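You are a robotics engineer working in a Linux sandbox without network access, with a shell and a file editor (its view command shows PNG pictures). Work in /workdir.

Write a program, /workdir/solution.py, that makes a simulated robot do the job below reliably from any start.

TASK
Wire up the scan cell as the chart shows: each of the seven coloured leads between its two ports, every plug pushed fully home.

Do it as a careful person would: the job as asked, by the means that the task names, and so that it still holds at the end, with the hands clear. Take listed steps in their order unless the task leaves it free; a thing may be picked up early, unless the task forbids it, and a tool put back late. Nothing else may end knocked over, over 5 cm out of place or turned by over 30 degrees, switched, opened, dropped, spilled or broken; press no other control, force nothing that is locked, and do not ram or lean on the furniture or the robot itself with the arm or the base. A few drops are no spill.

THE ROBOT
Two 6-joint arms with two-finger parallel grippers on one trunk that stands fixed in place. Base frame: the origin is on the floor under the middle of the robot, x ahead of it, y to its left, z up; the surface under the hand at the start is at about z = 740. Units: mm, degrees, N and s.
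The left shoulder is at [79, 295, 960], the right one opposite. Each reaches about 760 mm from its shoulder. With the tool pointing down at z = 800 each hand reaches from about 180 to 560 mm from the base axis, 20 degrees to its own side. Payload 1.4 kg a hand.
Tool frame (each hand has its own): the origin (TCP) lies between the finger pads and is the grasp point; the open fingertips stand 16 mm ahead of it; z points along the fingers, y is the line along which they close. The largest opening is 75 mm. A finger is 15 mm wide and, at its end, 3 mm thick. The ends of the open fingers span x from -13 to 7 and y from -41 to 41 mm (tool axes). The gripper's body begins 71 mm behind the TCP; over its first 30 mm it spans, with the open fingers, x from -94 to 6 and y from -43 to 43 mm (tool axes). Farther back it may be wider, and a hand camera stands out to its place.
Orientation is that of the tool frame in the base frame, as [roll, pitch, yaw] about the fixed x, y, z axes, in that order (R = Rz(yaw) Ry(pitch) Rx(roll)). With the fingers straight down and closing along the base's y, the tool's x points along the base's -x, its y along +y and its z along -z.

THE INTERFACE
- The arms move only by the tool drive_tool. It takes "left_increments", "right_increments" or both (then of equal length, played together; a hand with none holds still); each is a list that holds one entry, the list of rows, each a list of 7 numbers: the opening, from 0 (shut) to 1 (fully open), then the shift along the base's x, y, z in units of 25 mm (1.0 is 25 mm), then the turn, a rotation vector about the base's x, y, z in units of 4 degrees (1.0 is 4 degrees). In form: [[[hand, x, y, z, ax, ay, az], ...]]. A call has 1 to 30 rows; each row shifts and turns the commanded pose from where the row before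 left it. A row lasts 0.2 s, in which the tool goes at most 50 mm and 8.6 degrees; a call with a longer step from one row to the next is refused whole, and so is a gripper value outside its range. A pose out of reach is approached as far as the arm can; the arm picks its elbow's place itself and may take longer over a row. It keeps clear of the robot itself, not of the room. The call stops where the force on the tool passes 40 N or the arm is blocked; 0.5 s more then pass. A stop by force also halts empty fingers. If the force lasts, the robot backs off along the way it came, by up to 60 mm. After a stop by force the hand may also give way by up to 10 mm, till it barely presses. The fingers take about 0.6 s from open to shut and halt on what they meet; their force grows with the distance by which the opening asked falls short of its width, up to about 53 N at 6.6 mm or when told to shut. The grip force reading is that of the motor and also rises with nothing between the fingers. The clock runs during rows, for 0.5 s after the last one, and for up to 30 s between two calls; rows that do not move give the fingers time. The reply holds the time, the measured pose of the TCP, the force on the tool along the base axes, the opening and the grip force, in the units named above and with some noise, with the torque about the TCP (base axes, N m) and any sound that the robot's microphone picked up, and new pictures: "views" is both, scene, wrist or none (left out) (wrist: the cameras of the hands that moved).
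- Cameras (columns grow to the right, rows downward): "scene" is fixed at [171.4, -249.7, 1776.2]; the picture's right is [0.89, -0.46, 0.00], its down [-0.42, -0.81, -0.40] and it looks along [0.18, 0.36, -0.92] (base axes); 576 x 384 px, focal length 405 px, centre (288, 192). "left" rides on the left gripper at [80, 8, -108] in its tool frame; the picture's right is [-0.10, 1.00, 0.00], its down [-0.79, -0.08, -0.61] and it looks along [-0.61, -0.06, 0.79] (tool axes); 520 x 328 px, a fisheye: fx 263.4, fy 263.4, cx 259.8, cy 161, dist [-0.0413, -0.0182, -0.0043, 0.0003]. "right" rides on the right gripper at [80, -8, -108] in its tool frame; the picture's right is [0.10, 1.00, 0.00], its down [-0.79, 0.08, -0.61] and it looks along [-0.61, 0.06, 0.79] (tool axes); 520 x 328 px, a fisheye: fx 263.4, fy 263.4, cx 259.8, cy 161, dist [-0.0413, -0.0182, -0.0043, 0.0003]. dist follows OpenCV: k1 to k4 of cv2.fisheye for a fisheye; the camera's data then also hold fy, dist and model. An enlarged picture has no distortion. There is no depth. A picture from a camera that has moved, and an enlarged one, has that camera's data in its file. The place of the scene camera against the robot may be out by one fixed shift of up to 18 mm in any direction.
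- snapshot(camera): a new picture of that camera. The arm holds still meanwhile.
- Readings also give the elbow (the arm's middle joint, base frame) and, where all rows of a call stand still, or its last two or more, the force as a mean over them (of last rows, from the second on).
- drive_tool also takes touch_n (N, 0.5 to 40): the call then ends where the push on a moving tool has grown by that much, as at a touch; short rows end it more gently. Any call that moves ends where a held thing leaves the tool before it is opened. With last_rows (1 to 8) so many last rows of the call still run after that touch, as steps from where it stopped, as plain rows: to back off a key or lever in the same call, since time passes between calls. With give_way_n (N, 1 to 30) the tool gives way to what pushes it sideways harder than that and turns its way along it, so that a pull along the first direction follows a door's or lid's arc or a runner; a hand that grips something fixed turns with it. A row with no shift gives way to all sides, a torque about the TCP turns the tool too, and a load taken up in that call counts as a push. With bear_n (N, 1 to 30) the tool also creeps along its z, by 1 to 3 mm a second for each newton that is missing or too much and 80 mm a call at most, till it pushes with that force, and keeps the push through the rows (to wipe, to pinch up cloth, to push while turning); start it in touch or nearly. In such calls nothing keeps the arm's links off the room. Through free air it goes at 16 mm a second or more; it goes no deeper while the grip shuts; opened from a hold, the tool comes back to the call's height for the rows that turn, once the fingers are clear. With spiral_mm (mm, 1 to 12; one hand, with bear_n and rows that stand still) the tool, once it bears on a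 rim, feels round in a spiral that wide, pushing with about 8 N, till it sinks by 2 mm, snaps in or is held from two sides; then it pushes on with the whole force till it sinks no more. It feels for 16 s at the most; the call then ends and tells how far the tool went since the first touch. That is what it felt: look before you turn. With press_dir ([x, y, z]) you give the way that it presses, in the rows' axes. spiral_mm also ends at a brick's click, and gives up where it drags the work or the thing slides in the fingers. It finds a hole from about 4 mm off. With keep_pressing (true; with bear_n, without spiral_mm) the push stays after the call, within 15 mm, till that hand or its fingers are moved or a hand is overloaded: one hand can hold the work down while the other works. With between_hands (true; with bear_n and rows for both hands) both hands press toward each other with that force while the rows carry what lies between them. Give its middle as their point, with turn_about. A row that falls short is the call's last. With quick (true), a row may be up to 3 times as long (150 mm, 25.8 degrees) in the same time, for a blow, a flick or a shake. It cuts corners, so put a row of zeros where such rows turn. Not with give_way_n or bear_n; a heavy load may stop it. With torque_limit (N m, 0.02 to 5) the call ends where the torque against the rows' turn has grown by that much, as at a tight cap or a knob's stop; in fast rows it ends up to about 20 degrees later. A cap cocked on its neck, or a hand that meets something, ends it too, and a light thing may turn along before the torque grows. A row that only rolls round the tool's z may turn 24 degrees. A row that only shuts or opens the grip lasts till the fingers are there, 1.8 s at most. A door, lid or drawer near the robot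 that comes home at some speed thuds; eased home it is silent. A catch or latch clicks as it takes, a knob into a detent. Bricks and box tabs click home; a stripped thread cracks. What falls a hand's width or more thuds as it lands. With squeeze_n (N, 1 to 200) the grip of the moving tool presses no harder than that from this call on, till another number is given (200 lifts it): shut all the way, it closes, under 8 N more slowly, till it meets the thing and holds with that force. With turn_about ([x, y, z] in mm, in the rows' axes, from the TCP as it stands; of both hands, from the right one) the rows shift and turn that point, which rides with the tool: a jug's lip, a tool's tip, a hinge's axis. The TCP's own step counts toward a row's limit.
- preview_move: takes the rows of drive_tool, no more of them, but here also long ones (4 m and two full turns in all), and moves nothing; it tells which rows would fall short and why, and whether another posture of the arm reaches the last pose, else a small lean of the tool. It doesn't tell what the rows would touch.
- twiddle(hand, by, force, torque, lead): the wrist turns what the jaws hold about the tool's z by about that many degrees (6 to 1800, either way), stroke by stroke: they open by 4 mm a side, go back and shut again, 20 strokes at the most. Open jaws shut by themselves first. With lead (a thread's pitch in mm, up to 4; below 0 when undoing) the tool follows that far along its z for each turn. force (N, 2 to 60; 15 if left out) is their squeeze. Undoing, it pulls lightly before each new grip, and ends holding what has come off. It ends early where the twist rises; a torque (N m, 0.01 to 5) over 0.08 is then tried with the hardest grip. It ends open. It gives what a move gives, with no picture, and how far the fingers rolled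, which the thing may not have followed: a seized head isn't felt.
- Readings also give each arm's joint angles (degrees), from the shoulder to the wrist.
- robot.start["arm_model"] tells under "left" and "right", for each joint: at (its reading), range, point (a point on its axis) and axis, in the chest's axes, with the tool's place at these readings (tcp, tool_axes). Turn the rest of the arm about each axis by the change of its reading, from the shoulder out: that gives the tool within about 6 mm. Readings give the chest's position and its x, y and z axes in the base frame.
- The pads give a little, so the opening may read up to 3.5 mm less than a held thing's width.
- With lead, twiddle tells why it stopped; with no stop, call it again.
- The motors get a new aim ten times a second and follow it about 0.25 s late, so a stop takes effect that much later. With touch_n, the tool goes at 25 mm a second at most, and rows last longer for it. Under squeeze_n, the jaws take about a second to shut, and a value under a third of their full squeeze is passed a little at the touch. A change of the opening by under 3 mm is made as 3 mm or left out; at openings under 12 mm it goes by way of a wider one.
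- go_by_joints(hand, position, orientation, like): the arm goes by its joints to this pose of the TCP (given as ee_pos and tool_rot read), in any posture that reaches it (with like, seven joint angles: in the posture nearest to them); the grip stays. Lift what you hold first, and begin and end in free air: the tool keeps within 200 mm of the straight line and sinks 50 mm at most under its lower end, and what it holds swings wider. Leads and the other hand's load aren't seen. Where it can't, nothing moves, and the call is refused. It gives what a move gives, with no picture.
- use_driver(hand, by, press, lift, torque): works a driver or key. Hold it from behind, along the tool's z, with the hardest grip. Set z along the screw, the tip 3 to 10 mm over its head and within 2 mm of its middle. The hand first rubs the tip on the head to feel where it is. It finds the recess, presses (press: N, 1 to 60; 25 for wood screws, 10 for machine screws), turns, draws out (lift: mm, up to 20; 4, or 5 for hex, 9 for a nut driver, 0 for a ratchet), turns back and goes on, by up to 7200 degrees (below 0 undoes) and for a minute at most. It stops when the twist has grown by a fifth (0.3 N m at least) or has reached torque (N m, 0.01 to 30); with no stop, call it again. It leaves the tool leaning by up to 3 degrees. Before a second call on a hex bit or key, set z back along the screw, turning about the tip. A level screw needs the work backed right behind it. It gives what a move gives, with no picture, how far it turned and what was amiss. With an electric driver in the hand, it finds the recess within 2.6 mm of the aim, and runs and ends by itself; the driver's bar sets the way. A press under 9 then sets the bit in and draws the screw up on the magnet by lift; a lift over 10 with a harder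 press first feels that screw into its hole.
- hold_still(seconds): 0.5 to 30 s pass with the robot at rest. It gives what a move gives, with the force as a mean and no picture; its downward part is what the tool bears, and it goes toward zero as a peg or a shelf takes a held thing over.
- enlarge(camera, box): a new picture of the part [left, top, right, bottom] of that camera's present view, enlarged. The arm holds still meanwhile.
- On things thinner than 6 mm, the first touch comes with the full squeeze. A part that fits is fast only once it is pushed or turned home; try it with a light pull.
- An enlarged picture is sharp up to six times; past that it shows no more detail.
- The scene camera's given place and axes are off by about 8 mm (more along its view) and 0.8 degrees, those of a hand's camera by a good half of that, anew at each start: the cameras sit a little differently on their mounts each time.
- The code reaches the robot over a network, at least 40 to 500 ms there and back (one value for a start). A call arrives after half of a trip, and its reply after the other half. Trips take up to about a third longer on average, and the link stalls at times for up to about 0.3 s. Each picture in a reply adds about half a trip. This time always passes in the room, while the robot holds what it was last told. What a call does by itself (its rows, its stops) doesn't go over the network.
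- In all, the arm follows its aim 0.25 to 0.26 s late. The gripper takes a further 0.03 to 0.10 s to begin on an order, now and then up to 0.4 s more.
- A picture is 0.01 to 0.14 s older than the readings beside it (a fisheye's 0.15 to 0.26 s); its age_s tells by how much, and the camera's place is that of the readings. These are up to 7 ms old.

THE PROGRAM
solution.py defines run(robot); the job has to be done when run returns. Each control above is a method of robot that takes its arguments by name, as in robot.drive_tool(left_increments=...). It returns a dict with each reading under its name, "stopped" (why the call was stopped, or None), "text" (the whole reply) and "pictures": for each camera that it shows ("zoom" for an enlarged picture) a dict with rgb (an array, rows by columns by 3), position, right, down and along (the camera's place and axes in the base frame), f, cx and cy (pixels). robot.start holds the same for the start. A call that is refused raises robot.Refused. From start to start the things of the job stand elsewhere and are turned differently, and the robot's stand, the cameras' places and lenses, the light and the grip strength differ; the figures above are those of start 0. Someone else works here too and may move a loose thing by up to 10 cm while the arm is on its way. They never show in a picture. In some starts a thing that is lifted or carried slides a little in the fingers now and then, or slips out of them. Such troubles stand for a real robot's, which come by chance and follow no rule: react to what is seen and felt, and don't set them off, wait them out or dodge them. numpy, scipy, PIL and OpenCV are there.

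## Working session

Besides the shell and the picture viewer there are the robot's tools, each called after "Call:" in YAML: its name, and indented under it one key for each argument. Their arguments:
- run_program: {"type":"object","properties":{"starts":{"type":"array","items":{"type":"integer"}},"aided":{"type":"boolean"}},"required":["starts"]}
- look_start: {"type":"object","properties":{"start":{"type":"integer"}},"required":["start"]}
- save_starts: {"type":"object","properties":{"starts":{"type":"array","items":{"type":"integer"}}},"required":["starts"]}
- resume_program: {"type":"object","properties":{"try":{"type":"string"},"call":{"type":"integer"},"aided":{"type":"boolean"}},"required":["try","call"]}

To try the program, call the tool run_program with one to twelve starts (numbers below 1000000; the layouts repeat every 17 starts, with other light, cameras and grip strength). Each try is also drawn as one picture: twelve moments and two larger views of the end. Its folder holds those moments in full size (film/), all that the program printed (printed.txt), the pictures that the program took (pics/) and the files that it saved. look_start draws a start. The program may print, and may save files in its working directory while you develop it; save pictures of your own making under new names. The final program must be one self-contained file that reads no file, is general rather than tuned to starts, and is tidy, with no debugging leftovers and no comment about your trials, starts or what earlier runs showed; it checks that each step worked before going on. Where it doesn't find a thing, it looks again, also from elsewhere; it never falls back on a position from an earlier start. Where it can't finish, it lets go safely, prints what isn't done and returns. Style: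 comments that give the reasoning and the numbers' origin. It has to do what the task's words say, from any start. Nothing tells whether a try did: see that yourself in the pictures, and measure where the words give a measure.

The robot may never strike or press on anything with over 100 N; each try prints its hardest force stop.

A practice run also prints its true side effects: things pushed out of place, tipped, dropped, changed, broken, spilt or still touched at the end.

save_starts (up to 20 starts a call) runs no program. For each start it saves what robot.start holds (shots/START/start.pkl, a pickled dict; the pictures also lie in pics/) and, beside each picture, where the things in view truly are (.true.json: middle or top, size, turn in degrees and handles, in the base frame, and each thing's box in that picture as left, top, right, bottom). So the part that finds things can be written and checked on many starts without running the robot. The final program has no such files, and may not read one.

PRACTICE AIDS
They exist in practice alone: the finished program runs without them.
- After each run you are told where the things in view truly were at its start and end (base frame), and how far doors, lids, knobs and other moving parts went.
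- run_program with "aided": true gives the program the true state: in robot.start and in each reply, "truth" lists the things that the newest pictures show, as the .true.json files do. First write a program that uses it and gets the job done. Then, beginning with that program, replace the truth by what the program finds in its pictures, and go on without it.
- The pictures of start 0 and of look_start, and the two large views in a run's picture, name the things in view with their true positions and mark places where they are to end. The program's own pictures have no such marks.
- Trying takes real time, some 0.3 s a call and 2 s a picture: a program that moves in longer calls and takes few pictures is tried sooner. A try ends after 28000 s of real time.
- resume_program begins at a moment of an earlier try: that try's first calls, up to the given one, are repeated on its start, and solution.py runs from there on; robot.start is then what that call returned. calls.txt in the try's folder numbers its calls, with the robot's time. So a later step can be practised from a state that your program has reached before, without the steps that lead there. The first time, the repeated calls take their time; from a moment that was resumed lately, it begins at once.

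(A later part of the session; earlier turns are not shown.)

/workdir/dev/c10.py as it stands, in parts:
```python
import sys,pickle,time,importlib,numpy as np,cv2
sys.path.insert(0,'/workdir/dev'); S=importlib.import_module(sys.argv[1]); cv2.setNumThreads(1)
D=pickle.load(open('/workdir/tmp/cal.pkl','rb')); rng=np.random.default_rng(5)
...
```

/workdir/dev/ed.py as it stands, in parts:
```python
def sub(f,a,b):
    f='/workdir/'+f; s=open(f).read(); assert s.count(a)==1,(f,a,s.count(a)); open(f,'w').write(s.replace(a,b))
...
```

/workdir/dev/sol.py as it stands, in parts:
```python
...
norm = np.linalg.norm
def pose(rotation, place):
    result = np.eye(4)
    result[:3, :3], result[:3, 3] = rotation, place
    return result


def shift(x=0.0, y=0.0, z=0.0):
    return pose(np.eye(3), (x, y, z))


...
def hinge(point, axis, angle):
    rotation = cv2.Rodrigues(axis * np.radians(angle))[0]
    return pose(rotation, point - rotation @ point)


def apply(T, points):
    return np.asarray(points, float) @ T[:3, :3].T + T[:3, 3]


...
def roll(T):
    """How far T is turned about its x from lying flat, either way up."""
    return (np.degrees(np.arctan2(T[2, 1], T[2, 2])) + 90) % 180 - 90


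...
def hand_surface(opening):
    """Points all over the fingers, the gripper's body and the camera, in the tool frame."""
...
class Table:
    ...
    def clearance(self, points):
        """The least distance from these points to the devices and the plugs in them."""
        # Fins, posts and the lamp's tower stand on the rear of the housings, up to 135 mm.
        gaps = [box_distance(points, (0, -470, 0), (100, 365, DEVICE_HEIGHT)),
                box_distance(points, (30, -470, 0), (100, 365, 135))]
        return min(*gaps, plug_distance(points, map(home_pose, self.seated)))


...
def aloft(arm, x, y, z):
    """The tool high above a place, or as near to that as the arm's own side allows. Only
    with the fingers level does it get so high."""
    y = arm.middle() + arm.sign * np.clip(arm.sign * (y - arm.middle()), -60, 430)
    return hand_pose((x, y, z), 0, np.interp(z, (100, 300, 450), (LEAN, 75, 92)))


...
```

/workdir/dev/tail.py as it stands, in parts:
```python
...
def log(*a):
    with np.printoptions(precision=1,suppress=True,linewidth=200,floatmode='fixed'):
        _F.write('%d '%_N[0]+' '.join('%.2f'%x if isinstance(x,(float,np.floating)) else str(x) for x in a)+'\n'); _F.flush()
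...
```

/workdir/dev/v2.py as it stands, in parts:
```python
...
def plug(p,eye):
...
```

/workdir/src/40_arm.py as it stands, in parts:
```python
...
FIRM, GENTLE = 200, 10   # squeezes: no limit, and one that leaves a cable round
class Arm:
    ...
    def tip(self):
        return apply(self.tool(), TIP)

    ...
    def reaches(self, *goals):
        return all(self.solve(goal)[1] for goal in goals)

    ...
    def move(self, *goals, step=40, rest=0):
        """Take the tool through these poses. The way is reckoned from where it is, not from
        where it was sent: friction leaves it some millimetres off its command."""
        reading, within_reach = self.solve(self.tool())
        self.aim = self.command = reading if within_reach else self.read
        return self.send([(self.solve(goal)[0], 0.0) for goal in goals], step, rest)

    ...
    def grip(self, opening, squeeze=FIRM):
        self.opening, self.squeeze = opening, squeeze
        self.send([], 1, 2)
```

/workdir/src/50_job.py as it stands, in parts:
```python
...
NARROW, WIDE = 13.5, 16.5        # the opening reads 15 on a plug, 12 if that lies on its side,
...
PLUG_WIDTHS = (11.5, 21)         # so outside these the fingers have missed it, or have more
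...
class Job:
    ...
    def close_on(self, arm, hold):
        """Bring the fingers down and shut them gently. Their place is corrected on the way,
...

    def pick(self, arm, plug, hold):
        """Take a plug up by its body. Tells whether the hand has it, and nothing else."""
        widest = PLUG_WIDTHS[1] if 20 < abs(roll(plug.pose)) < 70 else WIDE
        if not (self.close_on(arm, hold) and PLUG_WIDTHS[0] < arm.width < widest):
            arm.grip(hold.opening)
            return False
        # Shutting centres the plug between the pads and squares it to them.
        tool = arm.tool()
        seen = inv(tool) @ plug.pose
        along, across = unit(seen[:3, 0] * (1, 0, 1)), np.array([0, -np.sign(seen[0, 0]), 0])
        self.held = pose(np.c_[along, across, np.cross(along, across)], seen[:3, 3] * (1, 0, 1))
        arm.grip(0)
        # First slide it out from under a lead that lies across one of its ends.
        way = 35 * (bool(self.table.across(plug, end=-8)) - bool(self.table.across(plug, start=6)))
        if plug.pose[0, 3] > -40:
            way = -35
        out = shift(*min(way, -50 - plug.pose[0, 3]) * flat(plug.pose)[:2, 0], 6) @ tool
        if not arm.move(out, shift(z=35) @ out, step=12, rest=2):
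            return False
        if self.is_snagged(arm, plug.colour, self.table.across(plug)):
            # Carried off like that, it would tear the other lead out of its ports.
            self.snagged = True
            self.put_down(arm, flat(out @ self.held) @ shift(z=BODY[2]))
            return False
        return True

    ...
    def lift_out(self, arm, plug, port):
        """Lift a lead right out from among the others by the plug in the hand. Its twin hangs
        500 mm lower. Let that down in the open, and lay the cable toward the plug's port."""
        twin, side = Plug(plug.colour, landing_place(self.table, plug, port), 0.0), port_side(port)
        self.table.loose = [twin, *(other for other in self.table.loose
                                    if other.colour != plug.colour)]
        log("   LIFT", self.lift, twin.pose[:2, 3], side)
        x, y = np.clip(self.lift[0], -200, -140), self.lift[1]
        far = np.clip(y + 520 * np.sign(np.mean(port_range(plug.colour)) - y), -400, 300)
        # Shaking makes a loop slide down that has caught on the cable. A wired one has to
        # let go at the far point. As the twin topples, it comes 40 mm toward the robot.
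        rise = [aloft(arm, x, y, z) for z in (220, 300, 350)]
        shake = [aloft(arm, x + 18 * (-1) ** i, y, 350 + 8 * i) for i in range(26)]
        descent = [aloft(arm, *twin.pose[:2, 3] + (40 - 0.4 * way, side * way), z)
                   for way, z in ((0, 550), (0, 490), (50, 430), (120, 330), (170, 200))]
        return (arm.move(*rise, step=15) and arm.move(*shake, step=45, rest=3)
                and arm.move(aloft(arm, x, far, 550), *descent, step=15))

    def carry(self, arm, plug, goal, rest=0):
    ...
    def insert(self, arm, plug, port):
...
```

```bash
cd /workdir; cat src/48_plan.py; cat src/10_head.py
```

```text
# ----------------------------------------------------------------- planning
# Choices are made by adding up costs. About 10 stands for one more handling of
# a plug, and 30 or more for something that is likely to go wrong.

LEAN = 32    # the arms reach the ports only with the fingers leaning this far ahead
NOSE_UP = 1.5   # a plug jams in its port if it points down at all, and the push tips it down
SPREAD = 46  # the opening that pushes a plug's neighbours out of the fingers' way
SLACK = 320  # farthest that a lead's ends may be apart: it is 430 mm long and bends at both


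class Hold(NamedTuple):
    tool: np.ndarray   # where the fingers shut
    opening: float     # until then
    sidestep: float    # how far aside they first come down, to push off a cable that hangs above
    landing: float     # how far ahead they come down, to sweep a cable off
    entry: float       # their opening as they land; if narrower, they then push neighbours apart
    crowding: float    # from 10 on, a device or another plug is in their way
    clutter: float     # from 2 on, a cable is

    def trouble(self):
        return self.crowding + self.clutter


def grasp(plug, lean=LEAN, reverse=0):
    """The tool's pose for taking a plug: the fingertips 3.5 mm under its axis, and so far
    back on the body that the fingers stay 5 mm short of the device when it is home."""
    tip = apply(plug @ turn(z=reverse), (-7.5, 0, 0)) - (0, 0, 3.5)
    # Follow the plug's slope, as far as the camera stays clear of the table.
    lean = min(lean + np.degrees(np.arcsin((plug @ turn(z=reverse))[2, 0])), LEAN + 2)
    return hand_pose((*tip[:2], max(tip[2], 3)), heading(plug) + reverse, lean)


def can_insert(arm, port):
    return arm.reaches(shift(2) @ grasp(home_pose(port), LEAN + NOSE_UP))


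def can_take(arm, tool):
    return arm.reaches(tool, shift(z=65) @ tool)


def plugging_arms(arms, plug, port):
    """The arms that can take a plug from where it lies straight to its port."""
    return [arm for arm in arms if can_insert(arm, port) and can_take(arm, grasp(plug.pose))]


def covering(port, places):
    """From 0 to 1, how badly a plug in the port would be in the fingers' way at these places.
    Its cable runs straight back for 60 mm and then bends toward the lead's other port."""
    back = np.arange(0, 160, 5)
    cable = np.c_[-back, PORT_Y[port] - port_side(port) * np.maximum(back - 60, 0) ** 2 / 260]
    gaps = norm(places[..., None, :2] - cable, axis=-1) - np.where(back < 40, BODY[1], 2)
    return np.max(ramp(gaps, 28, 18) * ramp(back, 190, 90), -1)


def enclosing(colour, places):
    """From 0 to 1, whether a wired lead would lie over or round plugs at these places. It
    forms a V of two halves that are 240 mm long with their plugs."""
    low, high = port_range(colour)
    half = (high - low) / 2
    tip = -np.sqrt(240 ** 2 - half ** 2)
    width = np.interp(places[..., 0], (tip - 30, tip, -80), (-35, 15, half))
    return ramp(np.abs(places[..., 1] - low - half) - width, 32, 8)


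def burial(colour, plug):
    """A cost for wiring one lead while a plug of another still lies on the table."""
    place = plug.pose[:3, 3]
    # A plug with a long way to go pulls the harder at a cable that lies round it.
    way = max(abs(PORT_Y[port] - place[1]) for port in LEADS[plug.colour].ports)
    cost = (enclosing(colour, place) * (1 + 4 * ramp(way, 200, 420))
            + 2 * sum(covering(port, place) for port in LEADS[colour].ports))
    # A keyed plug should be disturbed least, as it must not roll over. Any other is
    # easily laid aside if it is near an end of the row.
    if LEADS[plug.colour].connector.keyed:
        return 2 * cost + 0.1
    return cost * np.interp(abs(place[1] + 50), (250, 300), (1, 0.3))


def choose_order(table, failures):
    """The order of the leads that buries the fewest plugs."""
    colours = [colour for colour in LEADS if table.open_ports(colour) and table.missing(colour) < 2]
    pairs = {(first, later): sum(burial(first, plug) for plug in table.plugs(later))
             for first, later in permutations(colours, 2)}
    # Finish one lead at a time, so that they lie in layers and don't tangle. Put off
    # one that keeps failing, or whose plugs are hidden or lie under a loose lead.
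    firsts = {colour: 40 * len(table.open_ports(colour)) + 8 * max(0, failures(colour) - 3)
              + 10 * table.missing(colour)
              + sum(2 for plug in table.plugs(colour) if table.across(plug) - table.wired())
              for colour in colours}
    return min(permutations(colours), key=lambda order: (
        sum(firsts[colour] for colour in order[:1])
        + sum(pairs[pair] for pair in combinations(order, 2))))


def choose_plug(table, arms, colour, whim):
    """The plug of a lead to take next, its port, and whether the whole lead is to be lifted
    by it on the way. whim() is a random cost."""
    plugs, ports = table.plugs(colour), table.open_ports(colour)
    if len(ports) == 1:
        return plugs[0], ports[0], False
    keyed = LEADS[colour].connector.keyed
    met = set(table.crossings(plugs[0]))
    # Lifting draws a lead out from the wired ones and undoes its twists. But a loose lead
    # that hangs in it may be carried off, and a keyed twin may land on its side.
    lifting = (16 if keyed else 4) + 25 * bool(met - table.wired())
    leaving = (100 * bool(met & table.rivals(colour)) + 18 * bool(met & table.wired())
               + 18 * any(abs(heading(plug.pose)) > 50 for plug in plugs))
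    options = []
    for plug, (port, last) in product(plugs, (ports, ports[::-1])):
        far_end, (_, y, z) = table.other_end(plug), plug.pose[:3, 3]
        # Rather take one that is free, lies on top, is seen well and needs no second arm;
        # above all, clear a port.
        cost = (0.3 * min(body_hold(table, plug, LEAN, 0).trouble(), 30)
                + 5 * bool(table.across(plug)) - 4 * ramp(z, 8, 14) + 8 * ramp(plug.score, 0.7, 0.4)
                + 12 * (not plugging_arms(arms, plug, port)) - 80 * plug.hangs_in_port() + whim())
        # If the twins change sides, the cable twists and may roll one over.
        swapped = table.side(plug) != port_side(port)
        cost += (20 if keyed else 2) * swapped
        options.append((cost + lifting + 8 * swapped, plug, port, True))
        if len(plugs) == 2:
            # The loop is stiff. Unless the plug goes sideways, away from its twin, it drags
            # that along under the port; and so it does when the cable runs out.
            drag = (ramp((PORT_Y[port] - y) * table.side(plug), 90, -30)
                    + ramp(norm(far_end - home_pose(port)[:3, 3]), 250, 420))
            # Once one end is in, the other springs about if it has to be laid down on its way.
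            relay = not plugging_arms(arms, plugs[plug is plugs[0]], last)
            options.append((cost + leaving + 6 * drag + 24 * relay, plug, port, False))
    return min(options, key=lambda option: option[0])[1:]


def crowding(table, neighbours, tool, opening):
    """A cost for how near the hand comes to the devices and to loose plugs. It ends up to
    3 mm off its aim; loose plugs give way."""
    points = apply(tool, hand_surface(opening))
    loose = plug_distance(points, [other.pose for other in neighbours])
    return 40 * ramp(table.clearance(points), 7, 0) ** 2 + 20 * ramp(loose, 4, -1) ** 2


def body_hold(table, plug, lean, reverse):
    """The best way of getting the fingers round a plug's body."""
    tool, neighbours = grasp(plug.pose, lean, reverse), table.others(plug)
    frame = shift(*apply(tool, TIP) - (0, 0, 3)) @ turn(z=heading(plug.pose) + reverse)
    points = grid(range(-52, 49, 2), range(-44, 45, 2), (2, 5, 8, 11, *range(15, 34, 3)))
    x, y, z = points.T
    points = apply(frame, points)[None]
    cables = np.maximum(table.foreign(plug.colour, points),
                        occupied(table.views, plug.colour, points) * (np.abs(y) > BODY[1] + 3))[0]

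    def caught(ahead, aside, opening, heights):
        return 0.5 * cables[(np.abs(x - ahead - 3) < 12) & (np.abs(y - aside) < opening / 2 + 4)
                            & heights].sum()

    holds = []
    for opening, aside in ((32, 0), (26, 0), (22, 0), (28, 3), (28, -3)):
        # The fingertips have to pass over a cable that lies alongside.
        rise = 2.5 * (caught(-3, aside, opening, (abs(x) < 7) & (abs(y) > BODY[1]) & (z < 4)) > 1)
        goal = shift(*aside * frame[:2, 1], rise) @ tool
        near = (crowding(table, neighbours, goal, opening) + rise
                + 30 / (opening / 2 - abs(aside) - BODY[1]) ** 2 + 0.2 * (32 - opening))
        for landing in (0, 8, -8, 16, -16, 24, -24, 32):
            path = crowding(table, neighbours, shift(*landing * frame[:2, 0]) @ goal, opening)
            holds.append(Hold(goal, opening, 0, landing, opening,
                              near + abs(landing) * (0.1 + 0.05 * path),
                              caught(landing, aside, opening, z > 6)))
        for sidestep in (-24, -16, 16, 24):
            path = crowding(table, neighbours, shift(*sidestep * frame[:2, 1], 15) @ goal, opening)
            holds.append(Hold(goal, opening, sidestep, 0, opening,
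                              near + path + 0.15 * abs(sidestep),
                              caught(0, aside + sidestep, opening, z > 19)
                              + caught(0, aside, opening, (z > 6) & (z < 19))))
    # Beside boot or nose there is room even where the body touches another one.
    nose = 20 if LEADS[plug.colour].connector.keyed else 14
    for landing, entry in zip((-24, 28), (nose, 14) if reverse else (14, nose)):
        path = crowding(table, neighbours, shift(*landing * frame[:2, 0]) @ tool, entry)
        wide = crowding(table, [], shift(*landing * frame[:2, 0]) @ tool, SPREAD)
        holds.append(Hold(tool, 26, 0, landing, entry,
                          8 + path + max(wide, crowding(table, [], tool, 26)),
                          caught(landing, 0, entry - 4, (z > 0) & (np.abs(x - 7.5) > BODY[0] + 2))))
    return min(holds, key=Hold.trouble)


def trace(table, plug):
    """Frames along a plug's cable, every 5 mm from its boot on, with x toward the plug."""
    frame = (flat(plug.pose) @ shift(z=plug.pose[2, 3])
             @ turn(y=-np.degrees(np.arcsin(plug.pose[2, 0]))) @ shift(-BODY[0] - 7))
    bends = grid(0, range(-20, 21, 10), range(-30, 31, 3))
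    ahead = grid(range(-20, -3, 4), (-1.5, 0, 1.5), 0)
    frames = []
    for _ in range(28):
        frames.append(frame)
        points = np.array([apply(frame @ turn(*bend), ahead) for bend in bends])
        # Where the pictures leave it open, a cable runs straight on and sinks to the table.
        scores = (occupied(table.views, plug.colour, points).mean(1)
                  - 0.1 * (norm(bends, axis=1) / 30) ** 2 - 0.02 * np.abs(points[:, 2, 2] - 2))
        frame = frame @ turn(*0.7 * bends[scores.argmax()]) @ shift(-5)
    return frames


def cable_holds(table, plug):
    """Ways of taking a plug by its cable. The nearer to the plug, the better it follows."""
    opening = 14
    points = grid(range(-12, 13, 2), range(-10, 11, 2), range(0, 31, 3))
    own = (np.abs(points[:, 1]) < 5) & (points[:, 2] < 20)
    holds = []
    for i, frame in enumerate(trace(table, plug)[2:]):
        x, y, z = frame[:3, 3]
        near = apply(flat(frame) @ shift(z=max(z - 3, 2)), points)[None]
        cable = occupied(table.views, plug.colour, near)[0]
        caught = np.maximum(table.foreign(plug.colour, near)[0], cable * ~own).sum()
        unseen = 10 * ramp(cable[own & (points[:, 2] < 9)].sum(), 15, 5)
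        for lean in (LEAN, 10, -10):
            tool = hand_pose((x, y, max(z - 5, 0.5) + 2 * (lean < 0)),
                             (heading(frame) + 90) % 180 - 90, lean)
            holds.append(Hold(tool, opening, 0, 0, opening,
                              crowding(table, table.others(plug), tool, opening),
                              0.5 * caught + unseen + 0.4 * i + 0.03 * abs(lean - 10)))
    return holds


def clutter(table, plug, poses):
    """How much of other leads would be round a plug at each of these poses."""
    around = grid(range(-24, 17, 4), range(-20, 21, 4), (-4.5, 3.5, 9.5, 19.5))
    points = around @ poses[:, :3, :3].transpose(0, 2, 1) + poses[:, None, :3, 3]
    return table.foreign(plug.colour, points) @ np.where(around[:, 2] < 0, 0.4, 1.0)


def place_costs(table, plug, poses):
    """How bad it would be to leave a plug at each of these poses."""
    places, costs = poses[:, :3, 3], clutter(table, plug, poses)
    for other in table.others(plug):
        along, aside, _ = apply(inv(flat(other.pose)), places).T
        if other.colour == plug.colour:
            # Its twin follows lengthwise; and laid across that, it would spring back onto it.
            aside *= np.sign((inv(flat(other.pose)) @ plug.pose)[1, 3])
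            costs += 30 * ramp(aside, 50, 25) * ramp(aside, -140, -80)
        else:
            costs += 30 * ramp(np.hypot(along / 2, aside), 45, 25)
    for port in PORT_Y:
        costs += (30 if port in table.seated else 2) * covering(port, places)
    # Keep off the devices, the robot's platform and the table's ends, 585 mm from its middle.
    costs += 0.5 * np.maximum(np.abs(places[:, :2] - (-135, -50)) - (60, 510), 0).sum(1)
    if len(table.open_ports(plug.colour)) == 1:
        # With one end in, the lead would be under strain far back or far off.
        costs += (0.08 * np.maximum(-100 - places[:, 0], 0)
                  + 0.5 * np.maximum(norm(places - table.other_end(plug), axis=1) - SLACK + 20, 0))
    return costs


def staging_place(table, arms, arm, plug, held, port):
    """Where an arm is to lay a plug down, so that one that reaches the port can take it."""
    takers = [other for other in arms if can_insert(other, port)]
    poses = np.array([shift(*spot) for spot in
                      grid(range(-190, -69, 20), range(-480, 380, 10), BODY[2])])
    ys = poses[:, 1, 3]
    # The arms reach 170 mm past the robot's middle at most: skip the rest unchecked.
    poses = poses[(arm.sign * (arm.middle() - ys) < 170)
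                  & np.any([other.sign * (arm.middle() - ys) < 130 for other in takers], 0)]
    costs = (place_costs(table, plug, poses) + 0.02 * np.abs(poses[:, 1, 3] - PORT_Y[port])
             + 0.08 * norm((poses - plug.pose)[:, :2, 3], axis=1))
    poses = poses[np.argsort(costs)]
    for place in poses[:80]:
        # Once let go, the cable may turn the plug and draw it back a little.
        sprung = [place @ shift(10, -20 * other.sign) @ turn(z=25 * other.sign) for other in takers]
        if can_take(arm, place @ inv(held)) and any(map(can_take, takers, map(grasp, sprung))):
            return place
    # The wrist can't turn it all the way at once: turn it as far as it goes.
    for yaw in np.sign(heading(plug.pose)) * np.arange(20, abs(heading(plug.pose)) - 20, 20):
        for place in poses[:8] @ turn(z=yaw):
            if can_take(arm, place @ inv(held)):
                return place
    return None


def refuges(table, plug, earlier):
    """Places to lay a plug at, so that the earlier leads won't bury it, and their costs."""
    start = plug.pose[:3, 3]
    # It goes away from its twin and across no other lead, since either would tangle them.
    spots = grid(range(-170, -69, 20), start[1] + table.side(plug) * np.arange(0, 220, 10), BODY[2])
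    ways = np.linspace(start, spots, 80, axis=1) - (0, 0, 3)
    # It swings about the bend of its lead, and springs back a little.
    bend = apply(flat(plug.pose), (-240, 0, 0))
    yaws = np.clip(np.degrees(np.arctan2(*(spots - bend).T[1::-1])), -25, 25)
    poses = np.array([shift(*spot) @ turn(z=yaw) for spot, yaw in zip(spots, yaws)])
    return poses, (place_costs(table, plug, poses) + 30 * table.foreign(plug.colour, ways).max(1)
                   + 0.03 * norm(spots - start, axis=1)
                   + 0.1 * np.abs(norm(spots - bend, axis=1) - 240)
                   + sum(weight * enclosing(colour, spots - (0, way * table.side(plug), 0))
                         for colour in earlier for way, weight in ((0, 30), (30, 6))))


def choose_shift(table, arms, order, colours):
    """A lead can be drawn out from under wired ones as long as one of its plugs is free. If
    the first in the order would put an end to that for one of these colours, give the arm,
    the plug to be laid aside and the place for it."""
    for colour in colours:
        plugs, earlier = table.plugs(colour), order[:order.index(colour)]
        buried = np.array([[enclosing(first, plug.pose[:3, 3]) > 0.5 for plug in plugs]
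                           for first in earlier])
        # Moved about under a wired lead, it could knot itself round that.
        if (len(plugs) < 2 or not buried[0].any() or not buried.any(0).all()
                or table.wired() & set(table.crossings(plugs[0]))):
            continue
        options = [(cost, plug, place) for plug in plugs
                   for place, cost in zip(*refuges(table, plug, earlier)) if cost < 18]
        for _, plug, place in sorted(options, key=lambda option: option[0]):
            arm = arms[int(place[1, 3] < arms[0].middle())]
            if can_take(arm, grasp(plug.pose)) and can_take(arm, shift(15) @ grasp(place)):
                return arm, plug, place
    return None


def way_out(table, arm, plug, tool, whim):
    """The shift by which a hand that has a plug, or its cable, brings it into the open."""
    ways = grid(range(-120, 121, 15), range(-120, 121, 15), 0)
    ways = ways[np.abs(norm(ways, axis=1) - 85) < 50]
    poses = np.array([shift(*way[:2], BODY[2]) @ flat(plug.pose) for way in ways])
    # By more than a stub of its cable, a plug can only be pulled.
    stub = (apply(tool, TIP) - plug.pose[:3, 3]) * (1, 1, 0)
    costs = (place_costs(table, plug, poses) + 0.04 * np.abs(norm(ways, axis=1) - 60)
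             + 60 * ramp(norm(stub), 40, 100) * (1 - unit(ways) @ unit(stub))
             + [whim() for _ in ways])
    for way in ways[np.argsort(costs)][:60]:
        end = shift(*way) @ tool
        if arm.reaches(end) and table.clearance(apply(end, hand_surface(16))) > 3:
            return way
    return None


def carry_path(start, goal, far_end):
    """Poses by which a plug goes from start to goal. For a long way it rises as high as the
    cable allows: that draws the loop out from among the other leads, instead of sweeping
    them along. It comes down behind the goal, so that the cable trails backward."""
    way = between(start, goal)
    scale = ramp(abs(way[1]), 40, 160)
    path = []
    for part, back, up in ((0, 0.5, 0.85), (0.5, 0.5, 0.85), (0.9, 0.7, 0.6), (1, 0.9, 0)):
        x, y, _ = start[:3, 3] + part * way[:3]
        spare = np.sqrt(max(SLACK ** 2 - (y - far_end[1]) ** 2, 0))
        x += scale * min(0, max(far_end[0] + 26 - back * spare, -200) - x)
        spare = np.sqrt(max(spare ** 2 - (far_end[0] + 26 - x) ** 2, 0))
        turned = moved(start, way * min(1, part + 0.5))
        path.append(pose(turned[:3, :3], (x, y, max(65, scale * spare * up / 0.85))))
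    return path + [goal]


def landing_place(table, plug, port):
    """Where a plug's twin is to be let down from the air, if the plug goes on to this port."""
    side = port_side(port)
    spots = grid(range(-205, -129, 15), PORT_Y[port] - side * np.arange(110, 261, 10), BODY[2])
    poses = np.array([shift(*spot) @ turn(z=-60 * side) for spot in spots])
    # It may end some centimetres off. Beyond the lead's ports it would lie on a rival.
    costs = (np.mean([clutter(table, plug, shift(*way) @ poses)
                      for way in grid((-20, 20), (-30, 0, 30), 0)], 0)
             + 0.1 * np.abs(spots[:, 1] - np.clip(spots[:, 1], *port_range(plug.colour)))
             - 0.03 * spots[:, 0])
    return poses[np.argmin(costs)]


def aloft(arm, x, y, z):
    """The tool high above a place, or as near to that as the arm's own side allows. Only
    with the fingers level does it get so high."""
    y = arm.middle() + arm.sign * np.clip(arm.sign * (y - arm.middle()), -60, 430)
    return hand_pose((x, y, z), 0, np.interp(z, (100, 300, 450), (LEAN, 75, 92)))
"""Wire up the scan cell: seven coloured leads, fourteen plugs.

The arms' readings are degrees off, while a port leaves about 1.5 mm of play.
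So everything is measured with the hand cameras, by fitting the known shapes
of the devices, the plugs and the fingers to the edges in a picture.

Each round looks at the whole table anew and then deals with one plug, so a
plug that was moved, has slipped or was torn out is simply found again. At the
end every plug's depth is measured, and any that stands out is pushed again.

Places are given in the cell frame: origin on the table under the middle of
the controller's front, x into the devices, y to the left, z up. A plug's
frame lies in the middle of its body, with x toward its nose. Poses are 4 x 4
matrices; units are mm, degrees and N.
"""
from collections import Counter
from copy import copy
from functools import lru_cache
from itertools import combinations, permutations, product
from typing import NamedTuple

import cv2
import numpy as np
from scipy import fft
from scipy.linalg import block_diag
from scipy.spatial.transform import Rotation


# ---------------------------------------------------------------- the parts
# Sizes were measured by fitting these shapes to close-ups from many sides.

class Device(NamedTuple):
    y: float             # middle of its front, along the row
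    width: float
    pitch: float         # between its ports
    name_height: float   # of the letters on its top
    light: bool          # grey with black print, not dark with white print
    ports: tuple         # from left to right, as labelled


DEVICES = {
    "LINE SENSOR": Device(310, 94.5, 42, 8.64, False, ("DATA", "SYNC")),
    "LIGHT GATE": Device(195, 59.3, 0, 6.21, False, ("OUT",)),
    "SCAN CONTROLLER": Device(0, 254.8, 40, 8.02, True,
                              ("DATA", "SYNC", "GATE", "LAMP", "STAGE", "POWER")),
    "SIGNAL LAMP": Device(-190, 59.3, 0, 5.38, False, ("IN",)),
    "ROTARY STAGE": Device(-295, 94.5, 42, 7.58, False, ("USB", "POWER")),
    "POWER SUPPLY": Device(-415, 94.5, 42, 7.31, True, ("A", "B")),
}
DEVICE_HEIGHT, DEVICE_DEPTH, DEVICE_ROUNDING = 55.7, 74, 2.2
PORT_HEIGHT = 31.5
TABLE_ENDS = (-635, 535)
PORT_Y = {(name, label): d.y + d.pitch * ((len(d.ports) - 1) / 2 - i)
          for name, d in DEVICES.items() for i, label in enumerate(d.ports)}


class Connector(NamedTuple):
    nose: float          # length of the plug's metal part
    rim: tuple           # outer width and height of the port's bright rim
    keyed: bool          # flat, so that it fits in one attitude only


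RJ45 = Connector(13, (14.7, 10.8), True)
USB = Connector(9, (14.9, 7.4), True)
JACK = Connector(14, (6.1, 6.1), False)
BARREL = Connector(10, (8.15, 8.15), False)


class Lead(NamedTuple):
    hue: float           # as an angle from red; black has none
    saturation: float    # the least that it shows, in deep shade or a blurred picture
    connector: Connector
    ports: tuple


# The rows of the chart "SCAN CELL WIRING".
LEADS = {
    "blue": Lead(220, 0.22, RJ45, (("SCAN CONTROLLER", "DATA"), ("LINE SENSOR", "DATA"))),
    "yellow": Lead(50, 0.3, JACK, (("SCAN CONTROLLER", "SYNC"), ("LINE SENSOR", "SYNC"))),
    "green": Lead(128, 0.16, JACK, (("SCAN CONTROLLER", "GATE"), ("LIGHT GATE", "OUT"))),
    "orange": Lead(20, 0.28, JACK, (("SCAN CONTROLLER", "LAMP"), ("SIGNAL LAMP", "IN"))),
    "purple": Lead(270, 0.14, USB, (("SCAN CONTROLLER", "STAGE"), ("ROTARY STAGE", "USB"))),
    "red": Lead(1, 0.28, BARREL, (("SCAN CONTROLLER", "POWER"), ("POWER SUPPLY", "A"))),
    "black": Lead(None, 0, BARREL, (("ROTARY STAGE", "POWER"), ("POWER SUPPLY", "B"))),
}
PORT_COLOUR = {port: colour for colour, lead in LEADS.items() for port in lead.ports}

BODY = np.array([15, 8, 6.5])   # half the length, width and height of any plug's body
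BOOT = 11                       # length of the cone between body and cable
FULL_OPENING = 75
TIP = np.array([5.5, 0, 16])    # tool frame: the fingertips' corner nearest the camera


# ----------------------------------------------------------------- geometry

inv = np.linalg.inv
norm = np.linalg.norm


def pose(rotation, place):
    result = np.eye(4)
    result[:3, :3], result[:3, 3] = rotation, place
    return result


def shift(x=0.0, y=0.0, z=0.0):
    return pose(np.eye(3), (x, y, z))


def turn(x=0.0, y=0.0, z=0.0):
    """The turn by a rotation vector."""
    return pose(cv2.Rodrigues(np.radians(np.array([x, y, z], float)))[0], (0, 0, 0))


def twist(six):
    """The pose with this shift (first three) and rotation vector (last three)."""
    return shift(*six[:3]) @ turn(*six[3:])


def untwist(T):
    return np.r_[T[:3, 3], Rotation.from_matrix(T[:3, :3]).as_rotvec(degrees=True)]


def between(a, b):
    """The shift and the rotation vector, along fixed axes, from pose a to pose b."""
    return np.r_[(b - a)[:3, 3], untwist(b @ inv(a))[3:]]


def moved(T, way):
    """The inverse of between: the pose that lies this way from T."""
    return pose((turn(*way[3:]) @ T)[:3, :3], T[:3, 3] + way[:3])


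def hinge(point, axis, angle):
    rotation = cv2.Rodrigues(axis * np.radians(angle))[0]
    return pose(rotation, point - rotation @ point)


def apply(T, points):
    return np.asarray(points, float) @ T[:3, :3].T + T[:3, 3]


def unit(v):
    return v / np.maximum(norm(v, axis=-1, keepdims=True), 1e-9)


def heading(T):
    return np.degrees(np.arctan2(T[1, 0], T[0, 0]))


def flat(T):
    """The frame on the table under T, with its heading."""
    return shift(*T[:2, 3]) @ turn(z=heading(T))


def roll(T):
    """How far T is turned about its x from lying flat, either way up."""
    return (np.degrees(np.arctan2(T[2, 1], T[2, 2])) + 90) % 180 - 90


def hand_pose(tip, yaw, lean):
    """The tool with its fingertips at tip, pointing down and, by lean, ahead."""
    return shift(*tip) @ turn(z=yaw) @ turn(y=180 - lean) @ shift(*-TIP)


def port_range(colour):
    """The y of a lead's right port and of its left one."""
    return sorted(PORT_Y[port] for port in LEADS[colour].ports)


def port_side(port):
    """1 for the left one of a lead's ports, and -1 for the right one."""
    return np.sign(PORT_Y[port] - np.mean(port_range(PORT_COLOUR[port])))


def home_pose(port):
    """Where a plug is when its body meets the device's front."""
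    return shift(-BODY[0], PORT_Y[port], PORT_HEIGHT)
```

```bash
cd /workdir; cat dev/ed.py; cat dev/mkresume.py; cat build.sh; grep -n "snagged" src/*.py
```

```text
def sub(f,a,b):
    f='/workdir/'+f; s=open(f).read(); assert s.count(a)==1,(f,a,s.count(a)); open(f,'w').write(s.replace(a,b))
def span(f,a,b,new):
    f='/workdir/'+f; s=open(f).read(); assert s.count(a)==1,(f,a,s.count(a)); i=s.index(a); j=s.index(b,i); open(f,'w').write(s[:i]+new+s[j:])
from lg import *
L=load(sys.argv[1]); s=dict(L[0][2]); s.pop('truth',None); s['text']=''
def plain(x):
    if isinstance(x,dict): return {k:plain(v) for k,v in x.items()}
    if isinstance(x,np.ndarray): return x.tolist()
    if isinstance(x,(list,tuple)): return [plain(v) for v in x]
    if isinstance(x,np.generic): return x.item()
    return x
open('resume.py','w').write('_START=%r\n'%plain(s)+'''
_i=Job.__init__
def _init(self,robot):
    now=robot.hold_still(seconds=0.5); robot.start=_START; _i(self,robot)
    for a in self.arms: a.note(now); a.aim=a.command=a.read
    self.table.seated=set(PORT_Y)
Job.__init__=_init
ROUNDS=3
''')
st=[r[2]['states'] for r in L if r[0]=='note' and 'states' in r[2] and r[1]<=int(sys.argv[2])+4][-1]
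open('resume.py','a').write('_ST=%r\n'%plain(st)+'''
def _cal(self,arm):
    arm.state,arm.spread=map(np.array,_ST[self.arms.index(arm)]); arm.opening=26; return True
Job.calibrate=_cal
''')
#!/bin/bash
cd /workdir
python3 - "$@" <<'P'
import sys,glob,re
src='\n\n\n'.join(open(f).read().strip('\n') for f in sorted(glob.glob('src/*.py')))+'\n'
open('dev/sol.py','w').write(src)
if sys.argv[1:]: out=src+''.join(open(f).read() for f in ['dev/tail.py']+sys.argv[1:])
else: out=re.sub(r'(?m)^ +log\(.*\n','',src)
open('solution.py','w').write(out)
P
python3 -m py_compile solution.py; date
src/50_job.py:25:        self.snagged = False        # the last plug taken up had another lead round it
src/50_job.py:146:        if self.is_snagged(arm, plug.colour, self.table.across(plug)):
src/50_job.py:148:            self.snagged = True
src/50_job.py:160:    def is_snagged(self, arm, colour, others):
src/50_job.py:383:        blocked, self.snagged = hopeless or self.snagged or hold.crowding > 14, False
```

```bash
cd /workdir; cat src/45_table.py; cat dev/b3.sh; ls
```

```text
# ---------------------------------------------------------------- the table

class Table:
    """What is known of the leads."""

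    def __init__(self):
        self.seated = set()   # ports whose plug is home
        self.loose = []       # the other plugs as last seen, except the one in work
        self.views = []       # pictures since anything was last moved

    def open_ports(self, colour):
        return [port for port in LEADS[colour].ports if port not in self.seated]

    def wired(self):
        return {colour for colour in LEADS if not self.open_ports(colour)}

    def plugs(self, colour):
        return [plug for plug in self.loose if plug.colour == colour]

    def missing(self, colour):
        return len(self.open_ports(colour)) - len(self.plugs(colour))

    def others(self, plug):
        return [other for other in self.loose if other is not plug]

    def other_end(self, plug):
        """Where a plug's cable enters its other plug, if that is known."""
        ends = [*(home_pose(port) for port in self.seated if PORT_COLOUR[port] == plug.colour),
                *(other.pose for other in self.others(plug) if other.colour == plug.colour),
                plug.pose]
        return apply(ends[0], (-BODY[0] - BOOT, 0, 0))

    def side(self, plug):
        """1 if a plug is the left one of its lead, and -1 if it is the right one."""
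        return -1 if apply(inv(flat(plug.pose)), self.other_end(plug))[1] > 0 else 1

    def sight(self, arm, view, *plugs):
        """Take a bearing on the devices, past the plugs that stand in front of them."""
        found = arm.sight_row(view.without([*map(home_pose, self.seated), *plugs]))
        view.camera = arm.camera()
        return found

    def survey(self, arms):
        """Look at the whole table from both sides."""
        for arm in arms:
            for inner, outer in ((-190, 30), (-30, 150)):
                left, right = sorted((260 + inner * arm.sign, 260 + outer * arm.sign))
                view = arm.look((left, 0, right, 180))
                self.sight(arm, view)
                self.views.append(view)
        self.seated = {port for port in self.seated
                       if shows(self.views, PORT_COLOUR[port], home_pose(port)) > 0.4}
        self.loose = [plug for colour in LEADS for plug in self.find_loose(colour)]

    def find_loose(self, colour):
        """The plugs of a colour that are not home."""
        plugs = [find_in_port(self.views, port) for port in self.open_ports(colour)
                 if shows(self.views, colour, home_pose(port)) > 0.4]
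        plugs = [plug for plug in plugs if plug.score > 0.6]
        for _ in self.open_ports(colour)[len(plugs):]:
            plug = find_plug(self.views_without(colour, plugs), colour)
            if plug.score > 0.33:
                plugs.append(plug)
        return plugs

    def views_without(self, colour, plugs):
        """The views, with those of the seated and these plugs hidden that have the colour."""
        poses = [*(home_pose(port) for port in LEADS[colour].ports if port in self.seated),
                 *(plug.pose for plug in plugs if plug.colour == colour)]
        return [view.without(poses) for view in self.views]

    def foreign(self, own, points):
        """From 0 to 1, whether any lead but one is at each point."""
        return np.max([occupied(self.views, colour, points)
                       for colour in LEADS if colour != own], 0)

    def across(self, plug, start=-45, end=32):
        """The other leads that lie across a plug's axis between these places on it."""
        # The metal nose is as dark as the black lead, so look beside it.
        views = [view.without([plug.pose], NOSE_HULL) for view in self.views]
        points = grid(range(start, end, 2), range(-6, 7, 3), range(4, 34, 3))
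        points[points[:, 0] > BODY[0], 1] *= 2
        points = apply(flat(plug.pose), points)[None]
        return {colour for colour in LEADS
                if colour != plug.colour and occupied(views, colour, points).sum() > 2}

    def crossings(self, plug):
        """The other leads that a plug's lead meets, and where."""
        plane = grid(range(-340, -45), plug.pose[1, 3] + np.arange(-400, 400), 4)
        plane = plane.reshape(295, 800, 3)
        # Shadows may look like the black lead: keep to where its length lets a lead lie.
        possible = sum(norm(plane - end, axis=2)
                       for end in (plug.pose[:3, 3], self.other_end(plug))) < 470
        masks = {colour: np.array([strands(view.cover(colour, plane) > 0.7) for view in self.views])
                 for colour in LEADS}
        own = masks.pop(plug.colour) & possible
        return {colour: plane[(own & mask).any(0)].mean(0) for colour, mask in masks.items()
                if (own & mask).any()}

    def rivals(self, colour):
        """The leads from which one has to be freed before it is wired. If two loops hang in
        each other and their ports lie far apart, neither is long enough. A loose one that
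        is near can be dragged along, and be freed when its own turn comes."""
        low, high = port_range(colour)
        near = {plug.colour for plug in self.loose if abs(plug.pose[1, 3] - (low + high) / 2) < 290}
        return {other for other in LEADS if other not in near
                and (port_range(other)[0] > high + 50 or port_range(other)[1] < low - 50)}

    def clearance(self, points):
        """The least distance from these points to the devices and the plugs in them."""
        # Fins, posts and the lamp's tower stand on the rear of the housings, up to 135 mm.
        gaps = [box_distance(points, (0, -470, 0), (100, 365, DEVICE_HEIGHT)),
                box_distance(points, (30, -470, 0), (100, 365, 135))]
        return min(*gaps, plug_distance(points, map(home_pose, self.seated)))


def strands(mask):
    """A mask with a pixel to the mm, without specks and fringes, and widened by 3 mm."""
    mask = cv2.morphologyEx(np.uint8(mask), cv2.MORPH_OPEN, np.ones((2, 2)))
    _, parts, sizes, _ = cv2.connectedComponentsWithStats(mask)
    return cv2.dilate(mask * (sizes[parts, cv2.CC_STAT_AREA] > 120), np.ones((7, 7))) > 0


def box_distance(points, low, high):
    """The least distance from any of the points to a box; below zero inside it."""
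    out = np.maximum(low - points, points - high)
    return (norm(np.maximum(out, 0), axis=1) + np.minimum(out.max(1), 0)).min()


def plug_distance(points, poses):
    """The least distance from any of the points to plugs at these poses, up to 20 mm."""
    gaps = [20]
    for T in poses:
        local = apply(inv(T), points)
        if np.abs(local).max(1).min() < 45:
            gaps += [box_distance(local, -BODY, BODY),
                     box_distance(local, (-26, -4, -3), (26, 4, 3))]
    return min(gaps)

#!/bin/bash
for r in "$@"; do echo "== $r"; bash b2.sh $r | sed 's/ | !blocked//g; s/LIFT \[[^]]*\] \[[^]]*\] -\?1.00/L/' | grep -vE '^[0-9]+@[0-9]+ s[0-9+]+ \| [a-z]{3} [-0-9,]+ [A-Z]+ \| D [lr]( \| L)? \| OK$' | sed 's/| verify.*//' | cut -c1-230 | grep .; done
__pycache__
build.sh
dev
old
pics
runs
shots
solution.py
src
start0
tmp
```

```bash
cd /workdir/dev; cat > /tmp/e.py <<'P'
import sys; sys.path.insert(0,'/workdir/dev')
from ed import *
f='src/50_job.py'
sub(f,'''        self.snagged = False        # the last plug taken up had another lead round it
''','''        self.snagged = None         # the colour of a plug that could not be had on its own
''')
sub(f,'''    def pick(self, arm, plug, hold):
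        """Take a plug up by its body. Tells whether the hand has it, and nothing else."""
        widest = PLUG_WIDTHS[1] if 20 < abs(roll(plug.pose)) < 70 else WIDE
        if not (self.close_on(arm, hold) and PLUG_WIDTHS[0] < arm.width < widest):
            arm.grip(hold.opening)
            return False
''','''    def square_up(self, arm, plug, askew):
        """Grip a plug anew with the hand rolled as the plug is, since a tug would tear it from
        a grip across its corners. Past 22 degrees the lower finger would meet the table."""
        middle = arm.tip() + (0, 0, 3.5)
        tool = shift(z=1.5) @ hinge(middle, plug.pose[:3, 0], np.clip(askew, -22, 22)) @ arm.tool()
        if arm.reaches(tool) and self.table.clearance(apply(tool, hand_surface(24))) > 5:
            arm.grip(24)
            arm.move(tool, step=6)
            arm.grip(0, GENTLE)
            log("   SQUARED", askew, arm.width)

    def pick(self, arm, plug, hold):
        """Take a plug up by its body. Tells whether the hand has it, and nothing else."""
        askew = (roll(plug.pose) + 45) % 90 - 45
        widest = PLUG_WIDTHS[1] if abs(askew) > 20 else WIDE
        closed = self.close_on(arm, hold)
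        if closed and abs(askew) > 10 and WIDE < arm.width < PLUG_WIDTHS[1]:
            self.square_up(arm, plug, askew)
        if not (closed and PLUG_WIDTHS[0] < arm.width < widest):
            if arm.width > widest and self.setbacks[plug.colour] > 1:
                self.snagged = plug.colour
            arm.grip(hold.opening)
            return False
''')
sub(f,'''            self.snagged = True
''','''            self.snagged = plug.colour
''')
sub(f,'''        blocked, self.snagged = hopeless or self.snagged or hold.crowding > 14, False
''','''        blocked, self.snagged = hopeless or self.snagged == plug.colour or hold.crowding > 14, None
''')
sub(f,'''        return (arm.move(*rise, step=15) and arm.move(*shake, step=45, rest=3)
                and arm.move(aloft(arm, x, far, 550), *descent, step=15))
''','''        for way in (rise, rise[-1:], rise[-1:]):
            if not (arm.move(*way, step=15) and arm.move(*shake, step=45, rest=3)):
                return False
            log("   top", arm.force, arm.width)
            if norm(arm.force) < 9 or arm.width < 10:   # friction alone reads as up to 7 N
                break
        return arm.move(aloft(arm, x, far, 550), *descent, step=15)
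''')
P
python3 /tmp/e.py; python3 mkresume.py 025_start88 288; cd ..; bash build.sh dev/resume.py; cat dev/b2.sh
```

```text
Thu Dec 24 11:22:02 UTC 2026
#!/bin/bash
# shortest log: b2.sh RUN [first step] [last step]
python3 - "$@" <<'P'
import re,sys
k=-1; out=''; a=int(sys.argv[2]) if len(sys.argv)>2 else 0; b=int(sys.argv[3]) if len(sys.argv)>3 else 999
for l in open('/workdir/runs/%s/out.txt'%sys.argv[1]):
    w=l.split()
    if len(w)<2: continue
    if w[1]=='SURVEY':
        k+=1
        if a<=k<=b: out+='\n%d@%s s%s+%d'%(k,w[0],w[2],len(w)-3)
        continue
    if not a<=k<=b or w[1] in('row','plug','fingers','leg','fix','entry','depth','dry','pushed','gentle','captive','order','verify','shot') or w[1]=='snag' and float(w[3])<.05: continue
    if w[1] in('held','inspect') and float(w[2])>.5 and (w[1]!='held' or max(abs(float(x)) for x in re.findall(r'-?\d+\.\d+',l))<5) or w[1:3]==['pick','True'] and 14.5<float(w[3])<15.2 or w[1]=='hold' and float(w[4])<3: continue
    t=' '.join(w[1:])
    if w[1]=='!':
        t=' '.join(re.findall(r'pop|thud|force on|blocked|out of reach|left the|no longer|\d+ N',t)) if re.search('snap|pop|thud|force|blocked|reach',t) else t
        if not t: continue
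        t='!'+t
    if w[1]=='SEATED': t='OK'
    if w[1]=='DIRECT': t='D '+w[2][0]
    if w[1] in('CHOSE','CLEAR'):
        v=[float(x) for x in re.findall(r'-?\d+\.\d+',t)]; t='%s%s %.0f,%.0f,%.0f %s'%('CLEAR '*(w[1]=='CLEAR'),w[2][:3],v[0],v[1],v[5],''.join(x[:1] for x in re.findall(r'[A-Z]+',t)[1:]))
    else: t=re.sub(r'(\d\d|[\[ -]\d)\.\d\b',r'\1',t).replace('[ ','[')
    out+=' | '+t[:100]
print(out)
P
```

Call:
resume_program:
  try: "025_start88"
  call: 288

```text
start 88: the program ran to its end; ended at 844 s after 92 calls; force stops 0; side effects: none; picture: runs/026_start88/film.png
truly, at the start (base frame, mm): blue lead middle [374.0, 143.0, 743.0]; blue plug middle [471.0, 233.0, 746.0], turned -56.0 degrees; blue plug middle [494.0, 198.0, 746.0], turned -57.0 degrees; yellow lead middle [356.0, -42.0, 743.0]; yellow plug middle [478.0, -101.0, 746.0], turned -126.0 degrees; yellow plug middle [449.0, -132.0, 746.0], turned -119.0 degrees; green lead middle [317.0, 315.0, 743.0]; green plug middle [448.0, 338.0, 746.0], turned -89.0 degrees; green plug middle [449.0, 296.0, 746.0], turned -89.0 degrees; orange lead middle [301.0, 84.0, 744.0]; orange plug middle [428.0, 111.0, 747.0], turned -88.0 degrees; orange plug middle [434.0, 69.0, 746.0], turned -88.0 degrees; purple lead middle [294.0, -296.0, 743.0]; purple plug middle [424.0, -333.0, 746.0], turned -110.0 degrees; purple plug middle [397.0, -363.0, 746.0], turned -108.0 degrees; red lead middle [342.0, -17.0, 745.0]
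truly, at the end (base frame, mm): blue lead middle [429.0, 262.0, 754.0]; blue plug middle [545.0, 376.0, 772.0], turned -90.0 degrees; blue plug middle [545.0, 145.0, 772.0], turned -90.0 degrees; yellow lead middle [440.0, 193.0, 802.0]; yellow plug middle [544.0, 105.0, 772.0], turned -90.0 degrees; yellow plug middle [543.0, 334.0, 772.0], turned -90.0 degrees; green lead middle [314.0, 335.0, 743.0]; green plug middle [433.0, 417.0, 746.0], turned -69.0 degrees; green plug middle [449.0, 296.0, 746.0], turned -89.0 degrees; orange lead middle [381.0, -161.0, 750.0]; orange plug middle [413.0, -41.0, 746.0], turned -53.0 degrees; orange plug middle [545.0, -145.0, 772.0], turned -90.0 degrees; purple lead middle [428.0, -124.0, 756.0]; purple plug middle [540.0, -18.0, 771.0], turned -83.0 degrees; purple plug middle [542.0, -229.0, 772.0], turned -91.0 degrees; red lead middle [465.0, -208.0, 763.0]
Not done: no green plug in LIGHT GATE OUT
Not done: no green plug in SCAN CONTROLLER GATE
Not done: no orange plug in SCAN CONTROLLER LAMP
```

```bash
cd /workdir/dev; bash b2.sh 026_start88 | cut -c1-500; grep -nE "gentle|SQUARED|top" ../runs/026_start88/out.txt | head -20
```

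```text
0@5 s8+6 | red -181,-109,-51 SCP | D r | SQUARED 23.50 15.40 | LIFT [-193 45 2] [-145 -270] 1.00 | top [8 8 -13] 14.90 | top [5 7 -7] 14.70 | top [3 3 -7] 14.70 | !thud thud thud | OK
1@41 s9+5 | red -161,-210,-47 PSA | D r | SQUARED 30.38 19.50 | pick True 18.90 | held 1.09 [1 0 1 -0 -8 -0] 0.87 | !blocked | !blocked | OK
2@69 s10+4 | ora -115,38,3 SLI | D r | LIFT [-194 43 2] [-130 -30] -1.00 | top [2 2 3] 14.70 | OK | cpu 13.44
15:12    gentle 18.20
16:15    SQUARED 23.50 15.40
20:20    top [  8.0   8.8 -13.5] 14.90
21:22    top [ 5.5  7.5 -7.3] 14.70
22:24    top [ 3.1  3.9 -7.2] 14.70
45:47    gentle 19.00
46:50    SQUARED 30.38 19.50
54:61    ! stopped in row 8 (right hand): the arm was blocked; the commanded pose is now the measured one
56:62    ! heard: snap | stopped in row 8 (right hand): the arm was blocked; the commanded pose is now the measured one
72:75    gentle 15.40
75:79    top [2.0 2.8 3.1] 14.70
```

View /workdir/runs/026_start88/film.png

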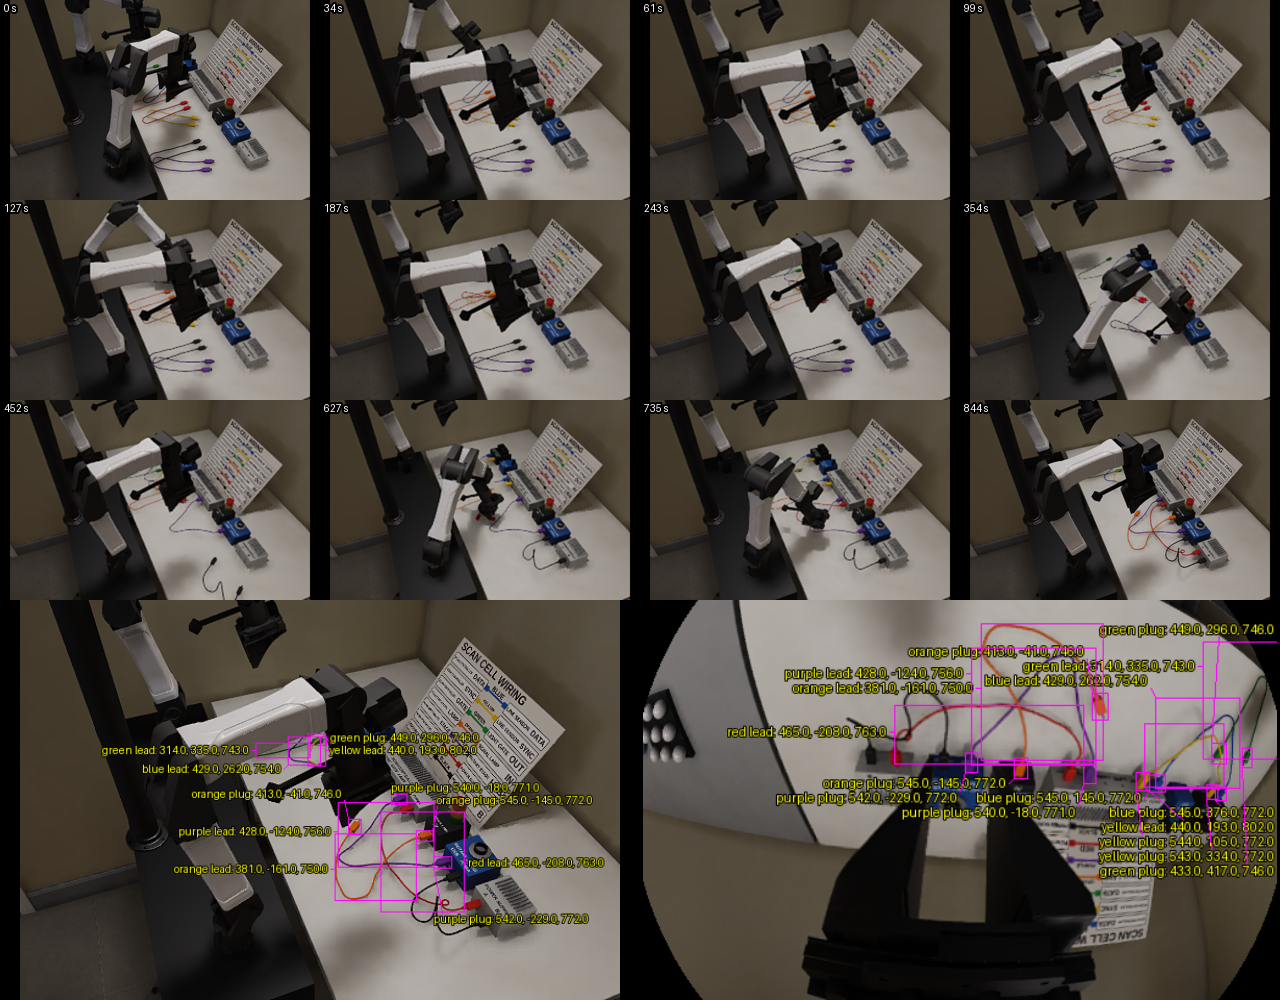

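```bash
cd /workdir; cp -r src old/src_v10; bash build.sh dev/none.py; awk 'length>100' dev/sol.py | grep -v "log("
```

```text
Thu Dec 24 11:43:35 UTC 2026
```

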